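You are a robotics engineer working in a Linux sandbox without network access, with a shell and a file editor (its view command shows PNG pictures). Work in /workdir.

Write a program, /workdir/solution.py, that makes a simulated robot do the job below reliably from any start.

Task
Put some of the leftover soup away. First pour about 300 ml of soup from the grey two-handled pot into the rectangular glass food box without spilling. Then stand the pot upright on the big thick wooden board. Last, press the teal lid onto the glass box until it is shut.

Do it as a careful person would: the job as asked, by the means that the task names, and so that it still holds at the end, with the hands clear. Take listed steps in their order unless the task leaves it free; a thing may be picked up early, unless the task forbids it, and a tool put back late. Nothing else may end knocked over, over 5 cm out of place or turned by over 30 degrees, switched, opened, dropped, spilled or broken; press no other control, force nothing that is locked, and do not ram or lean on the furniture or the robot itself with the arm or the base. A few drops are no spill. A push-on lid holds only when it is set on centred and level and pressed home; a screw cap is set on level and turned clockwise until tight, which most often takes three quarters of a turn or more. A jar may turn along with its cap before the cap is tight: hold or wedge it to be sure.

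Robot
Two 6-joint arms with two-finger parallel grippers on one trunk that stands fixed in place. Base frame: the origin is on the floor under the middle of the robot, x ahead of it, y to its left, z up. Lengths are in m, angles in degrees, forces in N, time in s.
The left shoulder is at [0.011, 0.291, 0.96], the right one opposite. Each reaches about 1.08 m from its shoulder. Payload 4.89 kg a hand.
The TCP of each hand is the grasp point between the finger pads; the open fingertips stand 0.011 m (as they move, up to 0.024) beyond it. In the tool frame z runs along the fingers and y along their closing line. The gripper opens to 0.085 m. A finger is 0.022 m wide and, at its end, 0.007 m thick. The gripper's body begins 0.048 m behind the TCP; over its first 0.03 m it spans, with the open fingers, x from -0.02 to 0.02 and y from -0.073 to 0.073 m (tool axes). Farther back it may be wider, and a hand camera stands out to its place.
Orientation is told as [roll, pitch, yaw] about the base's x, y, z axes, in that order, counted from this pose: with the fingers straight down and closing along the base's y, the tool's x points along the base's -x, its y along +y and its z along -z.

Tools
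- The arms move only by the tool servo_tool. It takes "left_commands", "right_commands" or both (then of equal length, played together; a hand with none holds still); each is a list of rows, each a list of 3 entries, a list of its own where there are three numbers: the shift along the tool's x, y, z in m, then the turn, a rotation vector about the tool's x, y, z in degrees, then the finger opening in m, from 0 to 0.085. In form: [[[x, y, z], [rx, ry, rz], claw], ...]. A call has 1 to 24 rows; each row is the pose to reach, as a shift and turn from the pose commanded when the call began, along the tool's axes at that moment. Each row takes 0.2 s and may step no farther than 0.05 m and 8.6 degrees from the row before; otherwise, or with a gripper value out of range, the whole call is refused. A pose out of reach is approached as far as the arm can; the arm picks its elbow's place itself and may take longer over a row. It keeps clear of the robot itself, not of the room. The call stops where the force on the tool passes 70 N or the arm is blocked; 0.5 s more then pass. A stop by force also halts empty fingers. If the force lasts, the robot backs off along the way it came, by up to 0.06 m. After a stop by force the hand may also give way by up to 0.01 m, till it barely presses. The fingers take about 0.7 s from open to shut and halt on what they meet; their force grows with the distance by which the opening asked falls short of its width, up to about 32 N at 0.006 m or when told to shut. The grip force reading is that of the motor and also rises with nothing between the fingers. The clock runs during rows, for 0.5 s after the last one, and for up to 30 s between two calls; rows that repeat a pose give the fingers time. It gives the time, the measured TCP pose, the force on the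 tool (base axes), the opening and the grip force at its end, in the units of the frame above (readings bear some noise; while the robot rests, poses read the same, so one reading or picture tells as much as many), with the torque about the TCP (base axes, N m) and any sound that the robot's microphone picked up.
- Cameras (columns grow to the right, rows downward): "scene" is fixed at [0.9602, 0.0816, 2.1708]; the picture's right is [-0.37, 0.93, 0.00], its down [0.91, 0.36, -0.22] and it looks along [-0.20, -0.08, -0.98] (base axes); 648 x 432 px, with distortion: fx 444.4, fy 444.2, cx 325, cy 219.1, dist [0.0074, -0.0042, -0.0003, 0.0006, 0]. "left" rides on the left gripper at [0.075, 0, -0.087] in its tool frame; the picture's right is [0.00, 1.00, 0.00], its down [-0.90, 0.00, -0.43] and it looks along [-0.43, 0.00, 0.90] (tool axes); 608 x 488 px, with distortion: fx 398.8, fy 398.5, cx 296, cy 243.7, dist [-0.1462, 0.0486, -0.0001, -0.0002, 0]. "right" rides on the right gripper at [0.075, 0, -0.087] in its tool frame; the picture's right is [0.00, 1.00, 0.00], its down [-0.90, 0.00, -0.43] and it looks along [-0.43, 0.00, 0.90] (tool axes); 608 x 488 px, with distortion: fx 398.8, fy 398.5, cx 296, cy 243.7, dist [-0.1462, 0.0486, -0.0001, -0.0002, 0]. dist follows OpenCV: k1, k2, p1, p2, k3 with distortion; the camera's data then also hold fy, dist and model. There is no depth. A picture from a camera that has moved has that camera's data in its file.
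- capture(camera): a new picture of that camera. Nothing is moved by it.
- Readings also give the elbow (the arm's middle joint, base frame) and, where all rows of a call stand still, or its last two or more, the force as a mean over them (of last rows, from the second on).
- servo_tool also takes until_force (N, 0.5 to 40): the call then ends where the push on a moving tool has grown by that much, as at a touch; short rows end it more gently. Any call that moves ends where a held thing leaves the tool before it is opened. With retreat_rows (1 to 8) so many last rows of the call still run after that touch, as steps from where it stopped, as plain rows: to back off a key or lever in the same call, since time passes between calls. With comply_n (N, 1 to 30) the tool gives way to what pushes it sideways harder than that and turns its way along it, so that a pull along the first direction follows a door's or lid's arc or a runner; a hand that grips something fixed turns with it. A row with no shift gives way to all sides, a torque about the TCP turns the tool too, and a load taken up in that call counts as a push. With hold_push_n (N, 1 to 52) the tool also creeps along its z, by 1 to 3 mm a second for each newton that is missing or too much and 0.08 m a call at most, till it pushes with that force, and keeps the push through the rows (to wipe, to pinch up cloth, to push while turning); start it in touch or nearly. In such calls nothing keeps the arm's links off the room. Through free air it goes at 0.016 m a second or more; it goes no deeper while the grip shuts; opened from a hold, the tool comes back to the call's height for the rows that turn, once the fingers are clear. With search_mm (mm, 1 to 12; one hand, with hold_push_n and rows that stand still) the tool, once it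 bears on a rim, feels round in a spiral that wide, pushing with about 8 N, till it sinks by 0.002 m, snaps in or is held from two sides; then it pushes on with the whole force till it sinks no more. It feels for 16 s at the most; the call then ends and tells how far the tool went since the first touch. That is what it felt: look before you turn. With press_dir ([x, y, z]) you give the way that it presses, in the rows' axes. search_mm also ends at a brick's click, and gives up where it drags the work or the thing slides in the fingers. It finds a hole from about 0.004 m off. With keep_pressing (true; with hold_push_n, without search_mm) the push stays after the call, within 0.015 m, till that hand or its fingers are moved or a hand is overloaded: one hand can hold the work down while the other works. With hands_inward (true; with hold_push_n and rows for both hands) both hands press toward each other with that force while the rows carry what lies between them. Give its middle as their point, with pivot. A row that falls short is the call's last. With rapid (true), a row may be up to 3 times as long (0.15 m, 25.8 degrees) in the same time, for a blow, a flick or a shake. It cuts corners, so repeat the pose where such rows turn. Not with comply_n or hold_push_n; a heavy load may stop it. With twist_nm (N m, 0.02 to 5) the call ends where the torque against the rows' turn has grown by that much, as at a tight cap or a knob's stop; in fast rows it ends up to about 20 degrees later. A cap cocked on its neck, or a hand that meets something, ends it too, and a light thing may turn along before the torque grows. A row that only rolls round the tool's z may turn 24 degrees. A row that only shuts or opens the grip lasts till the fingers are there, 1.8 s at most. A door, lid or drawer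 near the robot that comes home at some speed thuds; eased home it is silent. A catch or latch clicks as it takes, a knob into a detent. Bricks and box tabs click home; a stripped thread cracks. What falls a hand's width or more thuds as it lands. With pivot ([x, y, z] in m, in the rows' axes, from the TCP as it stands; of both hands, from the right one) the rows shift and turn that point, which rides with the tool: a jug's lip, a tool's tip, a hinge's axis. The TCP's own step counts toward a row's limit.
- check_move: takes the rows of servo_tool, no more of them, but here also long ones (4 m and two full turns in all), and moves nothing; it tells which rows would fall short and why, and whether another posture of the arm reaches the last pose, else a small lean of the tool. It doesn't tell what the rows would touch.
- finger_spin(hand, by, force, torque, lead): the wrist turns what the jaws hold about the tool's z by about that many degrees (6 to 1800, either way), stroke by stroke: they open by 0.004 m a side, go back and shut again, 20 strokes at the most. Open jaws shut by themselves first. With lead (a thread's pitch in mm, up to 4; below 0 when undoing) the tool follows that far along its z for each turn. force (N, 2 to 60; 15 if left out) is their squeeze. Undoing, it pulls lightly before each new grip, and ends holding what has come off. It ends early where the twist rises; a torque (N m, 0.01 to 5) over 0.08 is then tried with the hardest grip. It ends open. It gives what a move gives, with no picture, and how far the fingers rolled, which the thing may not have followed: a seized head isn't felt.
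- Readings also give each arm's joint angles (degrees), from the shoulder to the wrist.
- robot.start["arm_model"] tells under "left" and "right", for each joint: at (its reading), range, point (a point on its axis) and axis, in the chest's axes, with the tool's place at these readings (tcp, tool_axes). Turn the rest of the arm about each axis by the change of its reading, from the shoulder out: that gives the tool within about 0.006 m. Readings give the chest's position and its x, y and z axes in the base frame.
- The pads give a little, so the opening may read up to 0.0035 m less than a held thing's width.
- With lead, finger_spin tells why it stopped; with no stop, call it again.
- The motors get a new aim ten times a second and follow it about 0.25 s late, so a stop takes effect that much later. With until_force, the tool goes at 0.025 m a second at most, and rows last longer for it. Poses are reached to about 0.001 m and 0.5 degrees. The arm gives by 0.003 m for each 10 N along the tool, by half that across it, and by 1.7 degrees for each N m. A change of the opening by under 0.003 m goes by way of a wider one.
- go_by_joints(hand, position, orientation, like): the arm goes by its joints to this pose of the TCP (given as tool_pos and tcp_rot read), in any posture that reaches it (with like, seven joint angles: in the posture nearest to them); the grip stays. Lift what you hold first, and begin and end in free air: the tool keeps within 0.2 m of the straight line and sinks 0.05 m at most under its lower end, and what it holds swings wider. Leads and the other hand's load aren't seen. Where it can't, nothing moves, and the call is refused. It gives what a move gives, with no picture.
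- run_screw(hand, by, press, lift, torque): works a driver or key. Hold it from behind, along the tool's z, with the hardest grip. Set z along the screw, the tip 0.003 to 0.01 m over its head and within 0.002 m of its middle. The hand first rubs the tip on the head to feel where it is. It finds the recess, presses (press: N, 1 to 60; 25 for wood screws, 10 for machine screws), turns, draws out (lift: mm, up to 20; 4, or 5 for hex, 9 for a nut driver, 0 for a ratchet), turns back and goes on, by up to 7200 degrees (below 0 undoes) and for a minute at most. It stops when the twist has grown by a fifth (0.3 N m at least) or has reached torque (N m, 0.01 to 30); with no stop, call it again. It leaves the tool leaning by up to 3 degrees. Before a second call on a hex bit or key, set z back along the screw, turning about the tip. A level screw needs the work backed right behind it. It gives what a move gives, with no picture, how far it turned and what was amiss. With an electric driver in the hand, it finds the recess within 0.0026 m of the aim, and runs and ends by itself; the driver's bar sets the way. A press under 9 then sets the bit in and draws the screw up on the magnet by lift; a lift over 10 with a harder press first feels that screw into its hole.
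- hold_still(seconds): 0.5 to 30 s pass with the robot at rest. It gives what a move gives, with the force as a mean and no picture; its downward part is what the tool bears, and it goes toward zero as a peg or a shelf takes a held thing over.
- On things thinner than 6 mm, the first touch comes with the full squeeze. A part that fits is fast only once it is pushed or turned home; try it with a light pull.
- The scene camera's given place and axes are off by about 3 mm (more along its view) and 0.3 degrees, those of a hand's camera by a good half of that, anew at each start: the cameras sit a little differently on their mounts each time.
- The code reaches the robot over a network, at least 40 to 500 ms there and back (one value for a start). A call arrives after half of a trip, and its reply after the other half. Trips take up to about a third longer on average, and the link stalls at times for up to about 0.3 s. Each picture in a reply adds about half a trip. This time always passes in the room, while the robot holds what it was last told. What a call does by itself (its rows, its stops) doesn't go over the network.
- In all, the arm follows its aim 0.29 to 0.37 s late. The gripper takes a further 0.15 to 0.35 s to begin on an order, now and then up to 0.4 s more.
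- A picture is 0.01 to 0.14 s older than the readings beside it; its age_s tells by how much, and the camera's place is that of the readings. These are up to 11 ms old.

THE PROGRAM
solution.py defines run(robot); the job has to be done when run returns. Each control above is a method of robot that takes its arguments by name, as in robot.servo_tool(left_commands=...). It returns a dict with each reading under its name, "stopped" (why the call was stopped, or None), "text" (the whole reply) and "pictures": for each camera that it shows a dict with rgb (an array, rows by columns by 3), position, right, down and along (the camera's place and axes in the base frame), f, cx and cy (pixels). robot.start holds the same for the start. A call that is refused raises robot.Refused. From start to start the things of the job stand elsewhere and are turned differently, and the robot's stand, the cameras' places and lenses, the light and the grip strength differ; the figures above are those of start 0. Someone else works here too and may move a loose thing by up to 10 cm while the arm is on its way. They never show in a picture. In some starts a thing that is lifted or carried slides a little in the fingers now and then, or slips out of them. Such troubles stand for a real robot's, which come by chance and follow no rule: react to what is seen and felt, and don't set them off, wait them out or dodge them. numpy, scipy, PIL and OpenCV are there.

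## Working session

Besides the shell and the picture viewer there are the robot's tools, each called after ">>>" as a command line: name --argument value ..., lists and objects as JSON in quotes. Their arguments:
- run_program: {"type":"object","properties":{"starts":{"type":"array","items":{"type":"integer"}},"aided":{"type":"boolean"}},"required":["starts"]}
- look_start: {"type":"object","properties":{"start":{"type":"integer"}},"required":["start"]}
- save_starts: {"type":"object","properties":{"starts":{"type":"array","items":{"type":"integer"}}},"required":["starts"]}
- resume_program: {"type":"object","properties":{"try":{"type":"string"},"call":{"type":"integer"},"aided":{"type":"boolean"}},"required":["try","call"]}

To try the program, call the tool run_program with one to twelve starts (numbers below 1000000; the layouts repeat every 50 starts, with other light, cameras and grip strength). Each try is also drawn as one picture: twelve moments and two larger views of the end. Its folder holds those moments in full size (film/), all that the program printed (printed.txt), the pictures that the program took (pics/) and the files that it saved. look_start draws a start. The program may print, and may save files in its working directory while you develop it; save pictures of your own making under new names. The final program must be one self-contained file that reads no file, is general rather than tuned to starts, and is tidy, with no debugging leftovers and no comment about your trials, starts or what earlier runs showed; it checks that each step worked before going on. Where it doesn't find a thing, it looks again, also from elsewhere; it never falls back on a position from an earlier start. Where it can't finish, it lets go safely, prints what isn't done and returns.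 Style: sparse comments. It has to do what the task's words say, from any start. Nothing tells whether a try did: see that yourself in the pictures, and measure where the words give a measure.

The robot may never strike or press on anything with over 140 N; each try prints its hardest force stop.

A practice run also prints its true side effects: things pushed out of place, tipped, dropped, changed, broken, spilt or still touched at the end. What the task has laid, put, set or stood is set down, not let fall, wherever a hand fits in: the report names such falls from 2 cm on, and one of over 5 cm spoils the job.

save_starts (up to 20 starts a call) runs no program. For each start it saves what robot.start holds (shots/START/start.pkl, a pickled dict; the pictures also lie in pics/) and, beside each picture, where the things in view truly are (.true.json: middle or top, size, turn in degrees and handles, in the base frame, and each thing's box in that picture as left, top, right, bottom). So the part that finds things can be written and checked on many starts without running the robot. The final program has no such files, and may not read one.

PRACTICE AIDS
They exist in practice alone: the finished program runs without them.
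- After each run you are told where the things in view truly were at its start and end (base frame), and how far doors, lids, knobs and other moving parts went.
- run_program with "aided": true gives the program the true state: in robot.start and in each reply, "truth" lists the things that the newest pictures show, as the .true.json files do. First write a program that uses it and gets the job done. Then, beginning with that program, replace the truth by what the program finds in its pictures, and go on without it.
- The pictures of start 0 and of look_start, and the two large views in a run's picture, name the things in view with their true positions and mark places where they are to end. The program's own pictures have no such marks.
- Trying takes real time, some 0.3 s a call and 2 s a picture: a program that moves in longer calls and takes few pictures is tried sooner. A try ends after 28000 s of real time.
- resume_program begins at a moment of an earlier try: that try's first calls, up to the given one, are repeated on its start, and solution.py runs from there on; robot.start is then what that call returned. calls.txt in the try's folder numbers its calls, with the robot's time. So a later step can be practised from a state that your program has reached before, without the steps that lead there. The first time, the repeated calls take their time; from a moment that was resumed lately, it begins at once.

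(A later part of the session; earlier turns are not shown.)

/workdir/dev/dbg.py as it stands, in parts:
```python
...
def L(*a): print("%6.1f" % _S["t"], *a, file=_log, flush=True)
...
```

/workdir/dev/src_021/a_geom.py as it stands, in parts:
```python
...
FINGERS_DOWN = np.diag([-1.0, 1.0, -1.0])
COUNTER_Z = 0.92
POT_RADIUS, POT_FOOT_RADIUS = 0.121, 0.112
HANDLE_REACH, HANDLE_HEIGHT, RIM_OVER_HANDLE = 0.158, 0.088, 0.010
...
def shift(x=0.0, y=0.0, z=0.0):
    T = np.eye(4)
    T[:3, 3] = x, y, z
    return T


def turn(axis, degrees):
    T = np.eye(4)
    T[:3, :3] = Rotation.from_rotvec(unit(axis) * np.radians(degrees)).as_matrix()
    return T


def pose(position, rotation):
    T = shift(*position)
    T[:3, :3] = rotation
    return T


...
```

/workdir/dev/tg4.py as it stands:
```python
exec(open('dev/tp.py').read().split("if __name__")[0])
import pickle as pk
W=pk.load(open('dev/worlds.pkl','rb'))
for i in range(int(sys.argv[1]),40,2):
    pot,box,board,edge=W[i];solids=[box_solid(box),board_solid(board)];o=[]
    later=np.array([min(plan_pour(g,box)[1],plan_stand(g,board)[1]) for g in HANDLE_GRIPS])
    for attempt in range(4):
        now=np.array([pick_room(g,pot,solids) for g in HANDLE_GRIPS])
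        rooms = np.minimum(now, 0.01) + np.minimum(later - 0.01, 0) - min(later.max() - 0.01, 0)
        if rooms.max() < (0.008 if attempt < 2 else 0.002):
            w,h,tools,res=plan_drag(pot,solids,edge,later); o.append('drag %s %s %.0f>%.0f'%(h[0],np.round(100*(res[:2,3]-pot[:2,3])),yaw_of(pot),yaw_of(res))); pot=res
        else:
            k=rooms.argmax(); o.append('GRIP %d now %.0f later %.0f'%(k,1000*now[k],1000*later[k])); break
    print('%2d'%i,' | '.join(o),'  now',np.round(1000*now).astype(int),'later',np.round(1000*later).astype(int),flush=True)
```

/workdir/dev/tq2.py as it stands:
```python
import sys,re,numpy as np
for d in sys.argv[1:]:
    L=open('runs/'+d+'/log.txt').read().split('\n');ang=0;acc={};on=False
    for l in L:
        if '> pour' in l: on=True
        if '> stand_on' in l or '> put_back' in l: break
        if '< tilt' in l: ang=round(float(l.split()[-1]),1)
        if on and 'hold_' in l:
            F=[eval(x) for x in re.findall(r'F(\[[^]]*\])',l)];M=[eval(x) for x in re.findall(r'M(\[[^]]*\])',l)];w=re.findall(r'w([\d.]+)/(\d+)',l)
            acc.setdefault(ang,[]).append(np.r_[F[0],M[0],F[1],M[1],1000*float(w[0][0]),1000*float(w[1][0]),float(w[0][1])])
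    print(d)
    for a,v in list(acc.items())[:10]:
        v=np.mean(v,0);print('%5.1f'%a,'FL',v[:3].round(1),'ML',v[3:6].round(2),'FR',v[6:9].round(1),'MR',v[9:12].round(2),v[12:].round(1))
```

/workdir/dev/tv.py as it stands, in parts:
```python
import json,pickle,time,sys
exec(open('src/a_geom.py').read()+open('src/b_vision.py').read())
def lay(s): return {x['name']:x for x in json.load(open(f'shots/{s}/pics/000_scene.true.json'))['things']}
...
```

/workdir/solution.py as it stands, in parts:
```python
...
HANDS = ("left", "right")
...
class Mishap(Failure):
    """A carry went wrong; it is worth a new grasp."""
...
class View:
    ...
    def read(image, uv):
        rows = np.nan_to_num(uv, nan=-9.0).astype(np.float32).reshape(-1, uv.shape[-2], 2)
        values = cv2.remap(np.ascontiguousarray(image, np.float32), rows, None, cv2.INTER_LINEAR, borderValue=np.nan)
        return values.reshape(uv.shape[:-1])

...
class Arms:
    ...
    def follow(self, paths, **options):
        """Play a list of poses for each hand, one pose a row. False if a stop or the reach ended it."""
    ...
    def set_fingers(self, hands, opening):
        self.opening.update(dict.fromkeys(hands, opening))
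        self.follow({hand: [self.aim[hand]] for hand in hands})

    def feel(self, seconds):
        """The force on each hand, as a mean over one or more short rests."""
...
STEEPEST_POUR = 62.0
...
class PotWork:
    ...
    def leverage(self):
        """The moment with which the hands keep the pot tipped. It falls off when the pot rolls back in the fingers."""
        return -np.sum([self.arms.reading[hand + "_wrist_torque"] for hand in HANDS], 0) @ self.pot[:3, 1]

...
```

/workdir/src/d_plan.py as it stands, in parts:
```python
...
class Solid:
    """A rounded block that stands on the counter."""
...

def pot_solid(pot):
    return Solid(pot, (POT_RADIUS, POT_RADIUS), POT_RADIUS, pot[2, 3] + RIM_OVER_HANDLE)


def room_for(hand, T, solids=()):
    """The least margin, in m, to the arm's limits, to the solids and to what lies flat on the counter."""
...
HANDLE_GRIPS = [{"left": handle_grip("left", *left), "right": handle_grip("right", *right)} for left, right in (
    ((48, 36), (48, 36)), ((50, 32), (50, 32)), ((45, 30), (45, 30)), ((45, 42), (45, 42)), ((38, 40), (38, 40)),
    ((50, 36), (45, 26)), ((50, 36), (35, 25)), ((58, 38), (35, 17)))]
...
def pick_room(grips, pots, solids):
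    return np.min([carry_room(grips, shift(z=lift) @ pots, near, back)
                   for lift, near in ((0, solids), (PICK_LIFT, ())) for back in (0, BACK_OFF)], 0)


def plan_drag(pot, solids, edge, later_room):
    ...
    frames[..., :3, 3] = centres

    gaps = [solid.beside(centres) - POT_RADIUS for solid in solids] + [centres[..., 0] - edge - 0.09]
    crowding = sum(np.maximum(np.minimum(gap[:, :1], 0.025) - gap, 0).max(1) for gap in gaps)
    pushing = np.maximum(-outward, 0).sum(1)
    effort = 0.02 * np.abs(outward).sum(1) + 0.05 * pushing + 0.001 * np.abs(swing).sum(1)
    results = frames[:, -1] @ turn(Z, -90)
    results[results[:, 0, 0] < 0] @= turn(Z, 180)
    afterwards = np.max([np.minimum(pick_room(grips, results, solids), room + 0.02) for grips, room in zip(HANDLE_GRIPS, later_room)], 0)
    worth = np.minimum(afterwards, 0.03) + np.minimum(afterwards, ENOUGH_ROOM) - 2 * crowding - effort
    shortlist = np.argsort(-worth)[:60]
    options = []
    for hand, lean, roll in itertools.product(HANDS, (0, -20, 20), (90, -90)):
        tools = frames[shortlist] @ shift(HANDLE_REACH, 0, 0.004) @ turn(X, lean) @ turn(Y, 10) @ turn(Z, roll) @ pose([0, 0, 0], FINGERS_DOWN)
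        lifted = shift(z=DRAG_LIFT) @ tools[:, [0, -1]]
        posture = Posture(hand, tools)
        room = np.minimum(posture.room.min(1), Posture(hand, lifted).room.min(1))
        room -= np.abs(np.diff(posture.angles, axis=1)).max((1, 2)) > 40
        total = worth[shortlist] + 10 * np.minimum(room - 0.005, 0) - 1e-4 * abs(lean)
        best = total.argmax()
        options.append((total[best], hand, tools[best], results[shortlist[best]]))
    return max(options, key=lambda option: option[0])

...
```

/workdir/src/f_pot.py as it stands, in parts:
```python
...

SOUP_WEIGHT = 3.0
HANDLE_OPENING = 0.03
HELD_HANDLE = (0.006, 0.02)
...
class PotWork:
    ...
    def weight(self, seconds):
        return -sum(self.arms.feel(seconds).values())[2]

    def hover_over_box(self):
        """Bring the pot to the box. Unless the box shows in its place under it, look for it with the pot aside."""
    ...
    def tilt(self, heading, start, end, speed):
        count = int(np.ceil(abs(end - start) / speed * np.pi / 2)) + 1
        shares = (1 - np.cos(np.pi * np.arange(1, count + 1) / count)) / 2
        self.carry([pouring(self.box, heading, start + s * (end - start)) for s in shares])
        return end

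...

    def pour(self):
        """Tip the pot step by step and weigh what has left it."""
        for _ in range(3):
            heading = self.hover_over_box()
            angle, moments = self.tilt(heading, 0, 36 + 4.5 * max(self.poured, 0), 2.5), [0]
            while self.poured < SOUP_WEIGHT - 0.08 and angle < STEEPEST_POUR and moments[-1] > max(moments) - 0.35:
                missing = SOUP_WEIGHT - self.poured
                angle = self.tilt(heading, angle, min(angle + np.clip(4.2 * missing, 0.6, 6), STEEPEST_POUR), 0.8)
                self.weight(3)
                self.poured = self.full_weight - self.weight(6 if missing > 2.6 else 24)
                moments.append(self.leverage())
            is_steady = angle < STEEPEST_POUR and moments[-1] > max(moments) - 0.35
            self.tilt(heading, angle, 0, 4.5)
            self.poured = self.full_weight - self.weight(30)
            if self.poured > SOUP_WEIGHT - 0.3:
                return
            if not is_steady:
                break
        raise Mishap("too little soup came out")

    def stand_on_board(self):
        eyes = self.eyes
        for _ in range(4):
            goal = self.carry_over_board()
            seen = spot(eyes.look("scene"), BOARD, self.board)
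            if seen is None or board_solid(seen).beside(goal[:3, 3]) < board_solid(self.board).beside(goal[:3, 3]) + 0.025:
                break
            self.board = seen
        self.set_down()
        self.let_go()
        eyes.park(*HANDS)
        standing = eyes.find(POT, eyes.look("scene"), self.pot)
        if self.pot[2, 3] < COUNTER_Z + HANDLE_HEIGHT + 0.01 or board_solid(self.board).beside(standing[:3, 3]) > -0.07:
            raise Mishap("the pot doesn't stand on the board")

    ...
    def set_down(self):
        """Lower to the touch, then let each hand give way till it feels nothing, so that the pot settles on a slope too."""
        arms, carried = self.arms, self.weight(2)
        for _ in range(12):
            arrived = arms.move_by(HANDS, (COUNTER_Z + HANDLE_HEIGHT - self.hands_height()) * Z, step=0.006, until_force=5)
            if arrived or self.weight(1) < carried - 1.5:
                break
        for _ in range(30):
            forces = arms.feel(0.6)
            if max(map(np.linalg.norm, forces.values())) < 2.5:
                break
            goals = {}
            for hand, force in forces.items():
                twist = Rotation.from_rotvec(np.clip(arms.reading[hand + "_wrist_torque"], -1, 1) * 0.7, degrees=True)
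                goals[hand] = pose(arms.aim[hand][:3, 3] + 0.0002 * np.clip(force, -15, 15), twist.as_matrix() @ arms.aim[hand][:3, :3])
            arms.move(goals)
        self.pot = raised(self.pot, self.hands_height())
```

```bash
cd /workdir && python3 dev/tq2.py 027_start408 027_start132 027_start766 027_start517 027_start220 027_start131; for d in runs/027_*; do echo $d; grep -cE "> grasp" $d/log.txt; grep -E "TRUTH enamel" $d/log.txt | cut -c1-120; done
```

```text
027_start408
  0.0 FL [ -0.6   8.9 -15.4] ML [ 0.05  0.01 -0.17] FR [  0.6  -8.9 -15.2] MR [ 0.04  0.05 -0.02] [12.3 11.5 22. ]
 42.0 FL [ -0.6   8.4 -15.4] ML [-0.18 -0.33 -0.28] FR [  0.6  -8.3 -16.2] MR [ 0.12 -0.38  0.1 ] [11.6 11.5 21.7]
 48.0 FL [ -0.4   9.3 -15. ] ML [-0.19 -0.35 -0.2 ] FR [  0.4  -9.5 -15.6] MR [ 0.17 -0.52  0.07] [11.6 11.5 22. ]
 54.0 FL [ -0.5   9.1 -14.1] ML [-0.28 -0.51 -0.25] FR [  0.5  -9.1 -15. ] MR [ 0.18 -0.45  0.08] [11.8 11.5 21.8]
 56.1 FL [ -0.1   9.2 -14.2] ML [-0.25 -0.55 -0.21] FR [  0.1  -9.2 -14.6] MR [ 0.27 -0.46  0.15] [11.8 11.5 21.8]
 56.8 FL [ -0.3   9.2 -14.1] ML [-0.31 -0.56 -0.23] FR [  0.3  -9.3 -14.6] MR [ 0.26 -0.46  0.15] [11.8 11.5 21.9]
027_start132
  0.0 FL [ -0.1   6.4 -15.2] ML [ 0.   -0.01 -0.19] FR [  0.1  -6.4 -15.4] MR [0.02 0.04 0.18] [11.9 11.6 20.7]
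 42.0 FL [  0.2   6.4 -15.9] ML [-0.22 -0.38 -0.25] FR [ -0.3  -6.4 -15.7] MR [ 0.26 -0.34  0.32] [12.  12.2 20.7]
 48.0 FL [  0.5   6.1 -15.8] ML [-0.2  -0.43 -0.1 ] FR [ -0.5  -6.  -15.1] MR [ 0.29 -0.44  0.24] [12.  12.2 21. ]
 54.0 FL [ -0.3   5.1 -14.4] ML [-0.36 -0.48 -0.26] FR [  0.4  -5.1 -14.9] MR [ 0.28 -0.49  0.15] [12.  12.2 20.8]
 56.9 FL [  0.    5.5 -14.5] ML [-0.36 -0.5  -0.24] FR [  0.1  -5.5 -14.5] MR [ 0.36 -0.53  0.23] [12.2 12.3 20.7]
 58.5 FL [ -0.1   6.2 -14.4] ML [-0.36 -0.51 -0.22] FR [  0.   -6.2 -14.4] MR [ 0.36 -0.5   0.22] [12.9 12.8 20.7]
 59.4 FL [ -0.    5.1 -14.4] ML [-0.37 -0.5  -0.24] FR [  0.   -5.  -14.4] MR [ 0.38 -0.49  0.24] [13.1 13.6 20.8]
 60.0 FL [  0.1   5.9 -14.4] ML [-0.37 -0.5  -0.23] FR [ -0.1  -5.8 -14.4] MR [ 0.39 -0.49  0.25] [13.1 13.6 20.8]
 60.6 FL [ -0.2   6.1 -14.2] ML [-0.39 -0.49 -0.25] FR [  0.2  -6.1 -14.4] MR [ 0.36 -0.52  0.21] [13.1 13.6 20.9]
027_start766
  0.0 FL [  0.3   6.2 -15.3] ML [-0.03  0.08 -0.04] FR [ -0.2  -6.2 -15.4] MR [ 0.01 -0.1   0.04] [13.4 11.7 25.9]
 42.0 FL [  0.1   5.8 -15.3] ML [-0.16 -0.18 -0.1 ] FR [ -0.1  -5.6 -16.2] MR [ 0.08 -0.56  0.06] [13.6 11.7 25.7]
 48.0 FL [  0.    6.6 -15.2] ML [-0.13 -0.29 -0.12] FR [ -0.1  -6.6 -15.6] MR [ 0.11 -0.6   0.08] [13.6 11.7 26. ]
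 54.0 FL [  0.4   5.5 -14.4] ML [-0.19 -0.43 -0.04] FR [ -0.4  -5.5 -14.9] MR [ 0.11 -0.58  0.13] [13.2 11.7 25.9]
 56.5 FL [  0.2   5.4 -14. ] ML [-0.21 -0.39 -0.07] FR [ -0.2  -5.4 -14.7] MR [ 0.14 -0.68  0.08] [13.2 12.2 25.8]
 57.1 FL [  0.2   5.5 -14.2] ML [-0.15 -0.37 -0.05] FR [ -0.2  -5.5 -14.5] MR [ 0.12 -0.69  0.06] [13.2 12.2 25.9]
027_start517
  0.0 FL [ -0.1   9.9 -15.1] ML [ 0.08  0.13 -0.03] FR [  0.   -9.9 -15.4] MR [-0.02 -0.04 -0.06] [12.3 11.6 21.9]
 42.0 FL [  0.4  11.5 -15.7] ML [-0.   -0.28 -0.14] FR [ -0.5 -11.5 -15.8] MR [ 0.1  -0.36  0.17] [12.  11.6 21.7]
 48.0 FL [  0.5  11.5 -15.4] ML [ 0.07 -0.39 -0.07] FR [ -0.4 -11.5 -15.3] MR [ 0.1  -0.45  0.13] [12.  11.6 21.7]
 54.0 FL [  0.2  11.  -14.4] ML [-0.04 -0.44 -0.13] FR [ -0.2 -11.  -14.8] MR [ 0.09 -0.52  0.09] [12.  12.1 21.9]
 56.6 FL [  0.2   9.9 -14.1] ML [-0.14 -0.49 -0.13] FR [ -0.2  -9.9 -14.6] MR [ 0.12 -0.52  0.14] [12.  12.1 22. ]
 57.5 FL [  0.2  10.8 -13.9] ML [-0.16 -0.48 -0.2 ] FR [ -0.2 -10.8 -14.6] MR [ 0.18 -0.56  0.17] [12.  12.1 21.9]
027_start220
  0.0 FL [ -0.1   6.1 -15.2] ML [-0.01  0.05 -0.22] FR [  0.1  -6.1 -15.3] MR [ 0.01 -0.08  0.18] [13.1 14.  22.8]
 42.0 FL [  0.6   8.4 -16.5] ML [-0.03 -0.19 -0.07] FR [ -0.6  -8.4 -15. ] MR [ 0.21 -0.52  0.25] [11.4 12.2 22.7]
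 48.0 FL [  0.7   9.3 -16.2] ML [-0.06 -0.29 -0.07] FR [ -0.7  -9.3 -14.6] MR [ 0.29 -0.58  0.3 ] [11.4 12.5 23. ]
 54.0 FL [  0.3   7.9 -15.1] ML [-0.21 -0.43 -0.16] FR [ -0.3  -7.9 -14.3] MR [ 0.31 -0.56  0.28] [11.7 12.5 22.8]
 57.5 FL [  0.3   8.1 -14.7] ML [-0.21 -0.47 -0.14] FR [ -0.3  -8.1 -13.9] MR [ 0.32 -0.56  0.26] [11.7 12.9 22.9]
 58.1 FL [  0.    7.9 -14.5] ML [-0.31 -0.47 -0.23] FR [ -0.   -8.  -14.1] MR [ 0.33 -0.58  0.24] [11.7 12.9 22.8]
027_start131
  0.0 FL [ -0.7   7.7 -15.2] ML [ 0.02 -0.15 -0.21] FR [  0.7  -7.7 -15.3] MR [ 0.01  0.18 -0.01] [11.6 13.5 21.9]
 42.0 FL [  0.4   5.8 -15.9] ML [-0.12 -0.61 -0.01] FR [ -0.5  -5.7 -15.6] MR [ 0.13 -0.16  0.14] [12.3 14.4 22. ]
 48.0 FL [  0.1   5.4 -15.3] ML [-0.22 -0.6  -0.12] FR [ -0.   -5.4 -15.5] MR [ 0.17 -0.29  0.13] [12.3 14.4 22. ]
 54.0 FL [ -0.2   6.5 -14.5] ML [-0.31 -0.64 -0.2 ] FR [  0.2  -6.4 -14.8] MR [ 0.25 -0.39  0.14] [12.3 14.4 21.9]
 56.9 FL [  0.5   5.4 -14.8] ML [-0.25 -0.59 -0.11] FR [ -0.5  -5.3 -13.8] MR [ 0.4  -0.43  0.28] [12.3 11.5 22. ]
 57.5 FL [  0.5   5.2 -14.9] ML [-0.21 -0.56 -0.11] FR [ -0.5  -5.2 -13.6] MR [ 0.41 -0.45  0.26] [12.3 11.8 21.9]
runs/027_start131
1
   0.0    TRUTH enamel pot [0.706, -0.03, 0.969] -180.0 tilt 0 [0.92, 1.018]
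  50.3    TRUTH enamel pot [0.813, -0.033, 0.969] -131.0 tilt 0 [0.92, 1.018]
 167.8    TRUTH enamel pot [0.599, 0.221, 1.097] -91.0 tilt 1 [1.045, 1.148]
 379.3    TRUTH enamel pot [0.927, -0.385, 1.031] -71.0 tilt 1 [0.979, 1.083]
 437.7    TRUTH enamel pot [0.927, -0.385, 0.998] -71.0 tilt 3 [0.941, 1.056]
runs/027_start132
1
   0.0    TRUTH enamel pot [0.708, -0.118, 0.969] 166.0 tilt 0 [0.92, 1.018]
  46.7    TRUTH enamel pot [0.725, -0.163, 0.969] -133.0 tilt 0 [0.92, 1.018]
 169.1    TRUTH enamel pot [0.525, 0.15, 1.099] -90.0 tilt 0 [1.049, 1.149]
 495.4    TRUTH enamel pot [0.842, -0.468, 1.033] -80.0 tilt 1 [0.982, 1.085]
 568.3    TRUTH enamel pot [0.84, -0.466, 0.998] -80.0 tilt 3 [0.939, 1.057]
runs/027_start220
1
   0.0    TRUTH enamel pot [0.689, -0.08, 0.969] 180.0 tilt 0 [0.92, 1.018]
  47.5    TRUTH enamel pot [0.795, -0.091, 0.969] -62.0 tilt 0 [0.92, 1.018]
 164.8    TRUTH enamel pot [0.699, 0.169, 1.092] -90.0 tilt 1 [1.04, 1.144]
 379.5    TRUTH enamel pot [0.806, -0.459, 1.03] -80.0 tilt 1 [0.977, 1.082]
 442.7    TRUTH enamel pot [0.805, -0.456, 0.999] -80.0 tilt 3 [0.941, 1.058]
runs/027_start408
1
   0.0    TRUTH enamel pot [0.734, -0.08, 0.969] -14.0 tilt 0 [0.92, 1.018]
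  53.2    TRUTH enamel pot [0.7, 0.001, 0.969] -49.0 tilt 0 [0.92, 1.018]
 177.9    TRUTH enamel pot [0.62, 0.221, 1.093] -90.0 tilt 1 [1.041, 1.145]
 401.8    TRUTH enamel pot [0.875, -0.444, 1.027] -81.0 tilt 1 [0.974, 1.08]
 449.4    TRUTH enamel pot [0.873, -0.441, 0.999] -80.0 tilt 3 [0.94, 1.059]
runs/027_start517
1
   0.0    TRUTH enamel pot [0.848, -0.042, 0.969] 162.0 tilt 0 [0.92, 1.018]
  53.1    TRUTH enamel pot [0.718, 0.068, 0.969] 129.0 tilt 0 [0.92, 1.018]
 175.5    TRUTH enamel pot [0.811, 0.257, 1.09] 88.0 tilt 0 [1.04, 1.14]
 394.7    TRUTH enamel pot [0.798, -0.437, 1.029] 98.0 tilt 2 [0.975, 1.084]
 452.9    TRUTH enamel pot [0.798, -0.437, 1.0] 99.0 tilt 3 [0.941, 1.059]
runs/027_start766
1
   0.0    TRUTH enamel pot [0.719, -0.068, 0.969] 160.0 tilt 0 [0.92, 1.018]
  45.7    TRUTH enamel pot [0.684, 0.031, 0.969] 119.0 tilt 0 [0.92, 1.018]
 152.9    TRUTH enamel pot [0.831, 0.228, 1.093] 88.0 tilt 1 [1.042, 1.145]
 353.1    TRUTH enamel pot [0.863, -0.431, 1.029] 99.0 tilt 1 [0.976, 1.082]
 410.8    TRUTH enamel pot [0.861, -0.43, 0.998] 100.0 tilt 3 [0.938, 1.058]
```

View /workdir/runs/027_start408/film.png

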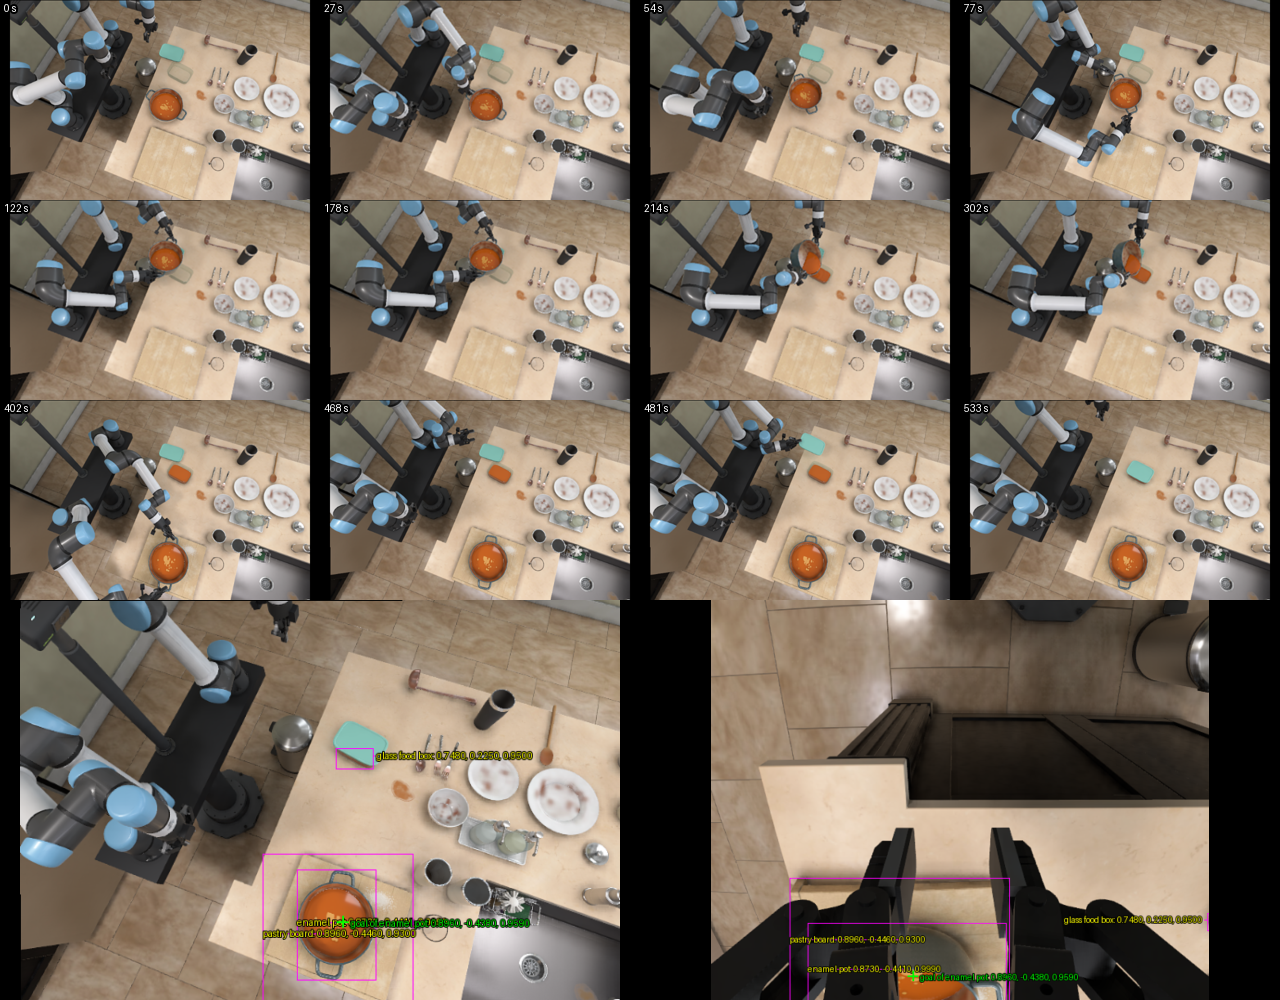

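```bash
cd /workdir && grep -h "snap" runs/027_*/log.txt | cut -c1-40,150-400; tail -n1 runs/027_*/log.txt
```

```text
 504.9   #182 servo l [0.7102, 0.2227, 1
 504.9 > has_snapped
 504.9 < has_snapped True
 508.1 > has_snapped
 508.1 < has_snapped True
 636.4   #215 servo l [0.6555, 0.1513, 1
 636.4 > has_snapped
 636.4 < has_snapped True
 639.8 > has_snapped
 639.8 < has_snapped True
 516.6   #181 servo l [0.8074, 0.1672, 1
 516.6 > has_snapped
 516.6 < has_snapped True
 520.0 > has_snapped
 520.0 < has_snapped True
 523.6   #166 servo l [0.7446, 0.223, 1.
 523.6 > has_snapped
 523.6 < has_snapped True
 527.2 > has_snapped
 527.2 < has_snapped True
 541.8   #178 servo l [0.9234, 0.2535, 1
 541.8 > has_snapped
 541.8 < has_snapped True
 545.3 > has_snapped
 545.3 < has_snapped True
 486.5   #187 servo l [0.9291, 0.2271, 1
 486.5 > has_snapped
 486.5 < has_snapped True
 489.3 > has_snapped
 489.3 < has_snapped True
==> runs/027_start131/log.txt <==
 514.6 end, real 1626 s

==> runs/027_start132/log.txt <==
 645.8 end, real 2029 s

==> runs/027_start220/log.txt <==
 525.8 end, real 1645 s

==> runs/027_start408/log.txt <==
 532.9 end, real 1478 s

==> runs/027_start517/log.txt <==
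 553.3 end, real 1796 s

==> runs/027_start766/log.txt <==
 495.1 end, real 1774 s
```

```bash
cd /workdir && cat > dev/inj2.py <<'EOF'


_tilt0, _done = PotWork.tilt, [0]
def _tilt(self, heading, start, end, speed):
    r = _tilt0(self, heading, start, end, speed)
    if not _done[0] and 53 < end < 55:
        _done[0] = 1; a = self.arms
        L("INJECT loosen")
        m0 = self.leverage()
        for short in (0.004, 0.003, 0.002, 0.001, 0.0):
            for h in HANDS: a.opening[h] = 0.0116 - short + 0.002
            a.follow({h: [a.aim[h]] * 3 for h in HANDS})
            L("INJECT", short, m0, self.leverage())
            if self.leverage() < 0.45: break
        a.set_fingers(HANDS, 0.0)
    return r
PotWork.tilt = _tilt
EOF
cat src/*.py dev/dbg.py dev/inj2.py > solution.py
```

```text
(no output)
```

>>> run_program --starts '[224,401,305]' --aided true

```text
start 224: the program ran to its end; ended at 690 s after 268 calls; force stops 0; side effects: none; picture: runs/028_start224/film.png
truly, at the start (base frame, m): enamel pot middle [0.768, -0.109, 0.969], turned -178.0 degrees; glass food box middle [0.854, 0.152, 0.95], turned -29.0 degrees; pastry board middle [0.918, -0.446, 0.93], turned 180.0 degrees
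truly, at the end (base frame, m): enamel pot middle [0.89, -0.434, 0.999], turned 99.0 degrees; glass food box middle [0.854, 0.152, 0.95], turned -29.0 degrees; pastry board middle [0.918, -0.446, 0.93], turned 180.0 degrees
Trouble: too little soup came out
Done, with about 284 ml in the box.

start 401: the program ran to its end; ended at 725 s after 292 calls; force stops 0; side effects: none; picture: runs/028_start401/film.png
truly, at the start (base frame, m): enamel pot middle [0.738, -0.008, 0.969], turned 91.0 degrees; glass food box middle [0.844, 0.289, 0.95], turned 179.0 degrees; pastry board middle [0.957, -0.446, 0.92], turned 180.0 degrees; box lid middle [0.62, 0.4, 0.925], turned 180.0 degrees
truly, at the end (base frame, m): enamel pot middle [0.902, -0.417, 0.989], turned 99.0 degrees; glass food box middle [0.844, 0.289, 0.95], turned 179.0 degrees; pastry board middle [0.957, -0.446, 0.92], turned 180.0 degrees
Trouble: too little soup came out
Done, with about 299 ml in the box.

start 305: the program ran to its end; ended at 725 s after 273 calls; force stops 0; side effects: none; picture: runs/028_start305/film.png
truly, at the start (base frame, m): enamel pot middle [0.797, -0.119, 0.969], turned -180.0 degrees; glass food box middle [0.67, 0.152, 0.95], turned -86.0 degrees; pastry board middle [0.92, -0.527, 0.92], turned 180.0 degrees
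truly, at the end (base frame, m): enamel pot middle [0.839, -0.467, 0.989], turned -81.0 degrees; glass food box middle [0.67, 0.152, 0.95], turned -86.0 degrees; pastry board middle [0.92, -0.527, 0.92], turned 180.0 degrees; box lid middle [0.67, 0.152, 0.978], turned 93.0 degrees
truly, parts that move: hand soap pump slides from 0 (shut) to 14 (open) mm: -0 at the start, -0 to -0 on the way, -0 at the end
Trouble: too little soup came out
Done, with about 295 ml in the box.
```

```bash
cd /workdir && for r in 028_start224 028_start401 028_start305; do echo == $r; grep -E "INJECT|TRUTH enamel|< tilt|> put_back|> grasp|> drag|> set_down|< weight|spot pot" runs/$r/log.txt | cut -c1-130 | awk '/< weight/{w=w" "substr($NF,1,5);next}{if(w)print "    W"w; w=""; print}' | sed -n '8,70p'; done
```

```text
== 028_start224
  54.9   spot pot (0.7290 -0.0270 1.0080 39.7) err 1.0 1.0 0.7 [0.25 0.25 0.59]
  61.7   spot pot (0.7278 -0.0280 1.0080 39.5) err -0.2 0.0 0.5 [0.17 0.19 0.61]
    W 31.60
 152.5    TRUTH enamel pot [0.732, 0.147, 1.094] 90.0 tilt 2 [1.038, 1.149]
 159.0 < tilt 36.0
 162.3 < tilt 42.0
    W 31.7 31.68
 176.3 < tilt 48.0
    W 31.25 30.93
 190.3 < tilt 54.0
 190.3 INJECT loosen
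 192.6 INJECT 0.004 1.05 0.21000000000000002
    W 30.07 30.06
 230.3 < tilt 0
    W 30.05
 266.0 > put_back
 276.9 > set_down
    W 29.92 14.39
 332.3    TRUTH enamel pot [0.756, -0.026, 0.969] 131.0 tilt 0 [0.92, 1.018]
 332.3   spot pot (0.7550 -0.0260 1.0080 40.2) err -1.0 0.0 -0.8 [0.43 0.52]
 332.3 > grasp
 342.5   spot pot (0.7565 -0.0250 1.0080 40.6) err 0.5 1.0 -0.4 [0.24 0.26 0.59]
 349.2   spot pot (0.7550 -0.0257 1.0080 41.4) err -1.0 0.3 0.4 [0.16 0.2  0.62]
 369.0    TRUTH enamel pot [0.728, 0.149, 1.095] 90.0 tilt 1 [1.042, 1.148]
 389.6    TRUTH enamel pot [0.887, -0.43, 1.027] 98.0 tilt 2 [0.972, 1.082]
 409.3    TRUTH enamel pot [0.731, 0.147, 1.096] 89.0 tilt 2 [1.041, 1.151]
 417.4 < tilt 42.96375
 420.7 < tilt 48.96375
    W 30.18 30.07
 456.1 < tilt 54.96375
    W 29.5 29.11
 490.2 < tilt 57.09525
    W 28.78 28.66
 527.2 < tilt 0
    W 28.76
 582.1    TRUTH enamel pot [0.89, -0.434, 1.027] 99.0 tilt 3 [0.97, 1.085]
 582.1 > set_down
    W 28.89 21.73
 618.7    TRUTH enamel pot [0.89, -0.434, 0.999] 99.0 tilt 3 [0.94, 1.058]
 618.7   spot pot (0.8900 -0.4308 1.0361 9.4) err 0.0 3.2 0.4 [0.5]
 683.1 > put_back
 683.1 > put_back
== 028_start401
 123.7 < tilt 36.0
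 127.1 < tilt 42.0
    W 31.54 31.56
 141.4 < tilt 48.0
    W 30.93 30.75
 155.9 < tilt 54.0
 155.9 INJECT loosen
 157.2 INJECT 0.004 0.9040879681942414 -0.23455974723835332
    W 29.64 29.61
 196.3 < tilt 0
    W 29.62
 232.9 > put_back
 244.0 > set_down
    W 29.57 29.66 23.00
 337.7    TRUTH enamel pot [0.769, -0.009, 0.969] 91.0 tilt 0 [0.92, 1.018]
 337.7   spot pot (0.7655 -0.0095 1.0080 0.6) err -3.5 -0.5 -0.4 [0.39 0.43]
 337.7 > grasp
 347.4   spot pot (0.7663 -0.0087 1.0080 2.1) err -2.7 0.3 1.1 [0.24 0.2  0.63]
 354.5   spot pot (0.7655 -0.0102 1.0080 0.9) err -3.5 -1.2 -0.1 [0.18 0.08 0.64]
 374.8    TRUTH enamel pot [0.719, 0.303, 1.099] 82.0 tilt 1 [1.048, 1.15]
 383.8 < tilt 44.709749999999985
 386.6 < tilt 49.18064999999999
    W 29.61 29.66
 422.6 < tilt 53.83425
    W 29.56 29.46
 458.2 < tilt 57.647850000000005
    W 28.85 28.73
 492.8 < tilt 58.374449999999996
    W 28.72 28.60
 531.1 < tilt 0
    W 28.57
 592.7    TRUTH enamel pot [0.903, -0.416, 1.033] 99.0 tilt 0 [0.984, 1.083]
 592.7 > set_down
    W 28.68 24.32
 651.5    TRUTH enamel pot [0.902, -0.417, 0.989] 99.0 tilt 0 [0.94, 1.038]
 651.5   spot pot (0.8986 -0.4168 1.0248 9.1) err -3.4 0.2 0.1 [0.63]
 719.3 > put_back
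 719.3 > put_back
== 028_start305
  53.2   spot pot (0.7710 -0.1717 1.0080 139.0) err 0.0 0.3 -0.0 [0.17 0.26 0.54]
  60.4   spot pot (0.7705 -0.1705 1.0080 139.0) err -0.5 1.5 0.0 [0.18 0.16 0.56]
    W 31.55
 156.3    TRUTH enamel pot [0.56, 0.153, 1.099] -90.0 tilt 0 [1.048, 1.149]
 163.4 < tilt 36.0
 166.8 < tilt 42.0
    W 31.62 31.45
 181.1 < tilt 48.0
    W 30.89 30.63
 195.7 < tilt 54.0
 195.7 INJECT loosen
 197.1 INJECT 0.004 0.99 -0.019999999999999997
    W 29.45 29.66
 236.1 < tilt 0
    W 29.66
 272.5 > put_back
 286.6 > set_down
    W 29.55 29.43 28.31 24.00
 345.9    TRUTH enamel pot [0.794, -0.188, 0.969] -131.0 tilt 0 [0.92, 1.018]
 345.9   spot pot (0.7938 -0.1870 1.0080 140.1) err -0.2 1.0 1.1 [0.13 0.56]
 345.9 > grasp
 357.6   spot pot (0.7945 -0.1880 1.0080 139.6) err 0.5 0.0 0.6 [0.18 0.25 0.54]
 364.7   spot pot (0.7938 -0.1872 1.0080 138.4) err -0.2 0.8 -0.6 [0.18 0.17 0.54]
 389.2    TRUTH enamel pot [0.556, 0.153, 1.098] -91.0 tilt 1 [1.047, 1.15]
 397.9 < tilt 44.53875000000001
 401.4 < tilt 49.169250000000005
    W 29.74 29.61
 437.0 < tilt 53.607600000000026
    W 29.55 29.30
 472.2 < tilt 56.72820000000002
    W 29.02 28.67
 506.4 < tilt 57.328200000000024
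    W 28.75 28.61
 544.4 < tilt 0
    W 28.60
 602.6    TRUTH enamel pot [0.84, -0.466, 1.032] -81.0 tilt 1 [0.98, 1.085]
 602.6 > set_down
    W 28.5 24.56
 651.8    TRUTH enamel pot [0.839, -0.467, 0.989] -81.0 tilt 0 [0.94, 1.038]
 651.8   spot pot (0.8409 -0.4650 1.0245 9.6) err 1.9 2.0 0.6 [0.61]
 720.2 > put_back
 720.2 > put_back
```

```bash
cd /workdir && python3 - <<'EOF'
F='src/f_pot.py'
s=open(F).read()
a=s.index('    def pour(self):'); b=s.index('    def stand_on_board')
s=s[:a]+'''    def pour(self):
        """Tip the pot step by step and weigh what has left it."""
        heading = self.hover_over_box()
        angle, moments = self.tilt(heading, 0, SAFE_TILT + TILT_PER_NEWTON * max(self.poured, 0), 2.5), [0]
        while self.poured < SOUP_WEIGHT - 0.08 and angle < STEEPEST_POUR and moments[-1] > max(moments) - 0.35:
            missing = SOUP_WEIGHT - self.poured
            step = np.clip(TILT_PER_NEWTON * missing, 0.6, 6)
            angle = self.tilt(heading, angle, min(angle + step, STEEPEST_POUR), 0.8)
            self.weight(3)
            self.poured = self.full_weight - self.weight(6 if missing > 2.6 else 24)
            moments.append(self.leverage())
        self.tilt(heading, angle, 0, 4.5)
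        self.poured = self.full_weight - self.weight(30)
        if self.poured < 0.9 * SOUP_WEIGHT:
            raise Mishap("too little soup came out")

'''+s[b:]
s=s.replace('''SOUP_WEIGHT = 3.0
''','''SOUP_WEIGHT = 3.0  # N, for 300 ml
SAFE_TILT, TILT_PER_NEWTON = 36.0, 4.2
''')
s=s.replace("self.weight(3)\n            self.poured","self.arms.feel(3)\n            self.poured")
open(F,'w').write(s)
EOF
cat src/*.py > solution.py; python3 -m pyflakes solution.py 2>&1 | head; python3 -c "
import ast,re
s=open('solution.py').read();t=ast.parse(s)
names=[n.name for n in ast.walk(t) if isinstance(n,(ast.FunctionDef,ast.ClassDef))]+[x.id for n in t.body if isinstance(n,ast.Assign) for tg in n.targets for x in ast.walk(tg) if isinstance(x,ast.Name)]
print([n for n in names if len(re.findall(r'\b'+n+r'\b',s))<2])
import solution"; wc solution.py; awk '{ if (length($0)>135) print FILENAME": "FNR": "length($0)}' solution.py; grep -n "#\|print(\|open(\|truth" solution.py; sed -n '/^class PotWork/,/^# ---.* the lid/p' solution.py | sed -n '85,135p'
```

```text
python3.13: No module named pyflakes
['pot_solid', 'run', 'POT_FOOT_RADIUS']
 1224  6884 58507 solution.py
solution.py: 619: 137
solution.py: 624: 143
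solution.py: 1009: 136
108:# ---------------------------------------------------------------- vision
302:# ---------------------------------------------------------------- arms
477:# ---------------------------------------------------------------- planning
705:# ---------------------------------------------------------------- looking
772:# ---------------------------------------------------------------- the pot
774:SOUP_WEIGHT = 3.0  # N, for 300 ml
884:                print("Trouble:", mishap)
1014:# ---------------------------------------------------------------- the lid
1206:# ---------------------------------------------------------------- the job
1219:        print(f"Done, with about {pot.poured / SOUP_WEIGHT * 300:.0f} ml in the box.")
1221:        print(f"Not done: {', '.join(name for name, _ in steps)} ({reason}).")
        return False

    def let_go(self):
        arms = self.arms
        arms.set_fingers(HANDS, HANDLE_OPENING)
        self.grips = None
        for hand in HANDS:
            arms.move({hand: arms.aim[hand] @ shift(z=-BACK_OFF)}, step=0.015)
            arms.rise(hand, 0.11)

    def with_pot(self, work):
        """Do the work with the pot in both hands. After a mishap, set it down and take it anew."""
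        for _ in range(3):
            try:
                if self.grips is None:
                    self.take()
                    self.carry_to(raised(self.pot, CARRY_Z))
                return work()
            except Mishap as mishap:
                print("Trouble:", mishap)
                self.put_back()
        raise Failure("the pot could not be carried")

    def put_back(self):
        if self.grips is None:
            return
        for _ in range(4):
            if all(map(self.holds_handle, HANDS)):
                with contextlib.suppress(Mishap):
                    self.carry_to(flat(*self.pot[:2, 3], self.pot[2, 3], yaw_of(self.pot)))
                    self.carry_to(raised(self.home, self.pot[2, 3]))
                    break
        if any(map(self.holds_handle, HANDS)):
            self.set_down()
        self.let_go()

    def carry(self, pots):
        arrived = self.arms.follow({hand: [pot @ self.grips[hand] for pot in pots] for hand in HANDS})
        self.pot = pots[-1] if arrived else self.arms.aim["left"] @ np.linalg.inv(self.grips["left"])
        if not all(map(self.holds_handle, HANDS)):
            raise Mishap("a handle of the pot slipped out")
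        if not arrived:
            raise Mishap("the arms were stopped while they carried the pot")

    def carry_to(self, goal, step=0.012, angle=1.5):
        """In legs of one call each, which end at rest, so that the pot doesn't work loose in the fingers."""
        start = self.pot
        distance, degrees = apart(start, goal)
        legs = int(max(distance / step, degrees / angle) / 15.2) + 1
        for leg in range(1, legs + 1):
            self.carry(eased(self.pot, blend(start, goal, leg / legs), step, angle))
```

```bash
cd /workdir && python3 - <<'EOF'
def sub(path, old, new):
    s=open(path).read(); assert s.count(old)==1,(path,old,s.count(old)); open(path,'w').write(s.replace(old,new))
sub('src/a_geom.py','POT_RADIUS, POT_FOOT_RADIUS = 0.121, 0.112','POT_RADIUS = 0.121')
P='src/d_plan.py'
sub(P,'''def pot_solid(pot):
    return Solid(pot, (POT_RADIUS, POT_RADIUS), POT_RADIUS, pot[2, 3] + RIM_OVER_HANDLE)


''','')
sub(P,'''    afterwards = np.max([np.minimum(pick_room(grips, results, solids), room + 0.02) for grips, room in zip(HANDLE_GRIPS, later_room)], 0)
''','''    afterwards = np.max([np.minimum(pick_room(grips, results, solids), room + 0.02)
                         for grips, room in zip(HANDLE_GRIPS, later_room)], 0)
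''')
sub(P,'''        tools = frames[shortlist] @ shift(HANDLE_REACH, 0, 0.004) @ turn(X, lean) @ turn(Y, 10) @ turn(Z, roll) @ pose([0, 0, 0], FINGERS_DOWN)
''','''        grip = shift(HANDLE_REACH, 0, 0.004) @ turn(X, lean) @ turn(Y, 10) @ turn(Z, roll) @ pose([0, 0, 0], FINGERS_DOWN)
        tools = frames[shortlist] @ grip
''')
sub('src/f_pot.py','''                goals[hand] = pose(arms.aim[hand][:3, 3] + 0.0002 * np.clip(force, -15, 15), twist.as_matrix() @ arms.aim[hand][:3, :3])
''','''                position = arms.aim[hand][:3, 3] + 0.0002 * np.clip(force, -15, 15)
                goals[hand] = pose(position, twist.as_matrix() @ arms.aim[hand][:3, :3])
''')
EOF
cat src/*.py > solution.py; python3 - <<'EOF'
import ast,builtins,symtable
s=open('/workdir/solution.py').read()
import importlib.util,sys
sys.path.insert(0,'/workdir'); import solution
def walk(t):
    for x in t.get_symbols():
        if x.is_global() and x.is_referenced() and not hasattr(solution,x.get_name()) and not hasattr(builtins,x.get_name()): print('undefined',x.get_name())
    for c in t.get_children(): walk(c)
walk(symtable.symtable(s,'s','exec'))
for f in ast.walk(ast.parse(s)):
    if isinstance(f,ast.FunctionDef):
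        st={n.id for n in ast.walk(f) if isinstance(n,ast.Name) and isinstance(n.ctx,ast.Store)}|{a.arg for a in f.args.args}
        ld={n.id for n in ast.walk(f) if isinstance(n,ast.Name) and isinstance(n.ctx,ast.Load)}
        if st-ld-{'_','self'}: print(f.name,st-ld)
EOF
python3 dev/tg4.py 37; rm -rf __pycache__; md5sum solution.py
```

```text
undefined y
undefined z
undefined left
undefined right
undefined hand
37 drag l [-1.  4.] 72>40 | GRIP 0 now 23 later 12   now [23  8 11 35 34 19 19  6] later [12 12 12 12 12 12 12 12]
39 drag l [-4.  4.] 90>40 | GRIP 0 now 15 later 12   now [15  8  9 25 23  6  8  8] later [12 12 12 12 12 12 12 12]
221fda8060f78cfb68056c7e4330f8f9  solution.py
```

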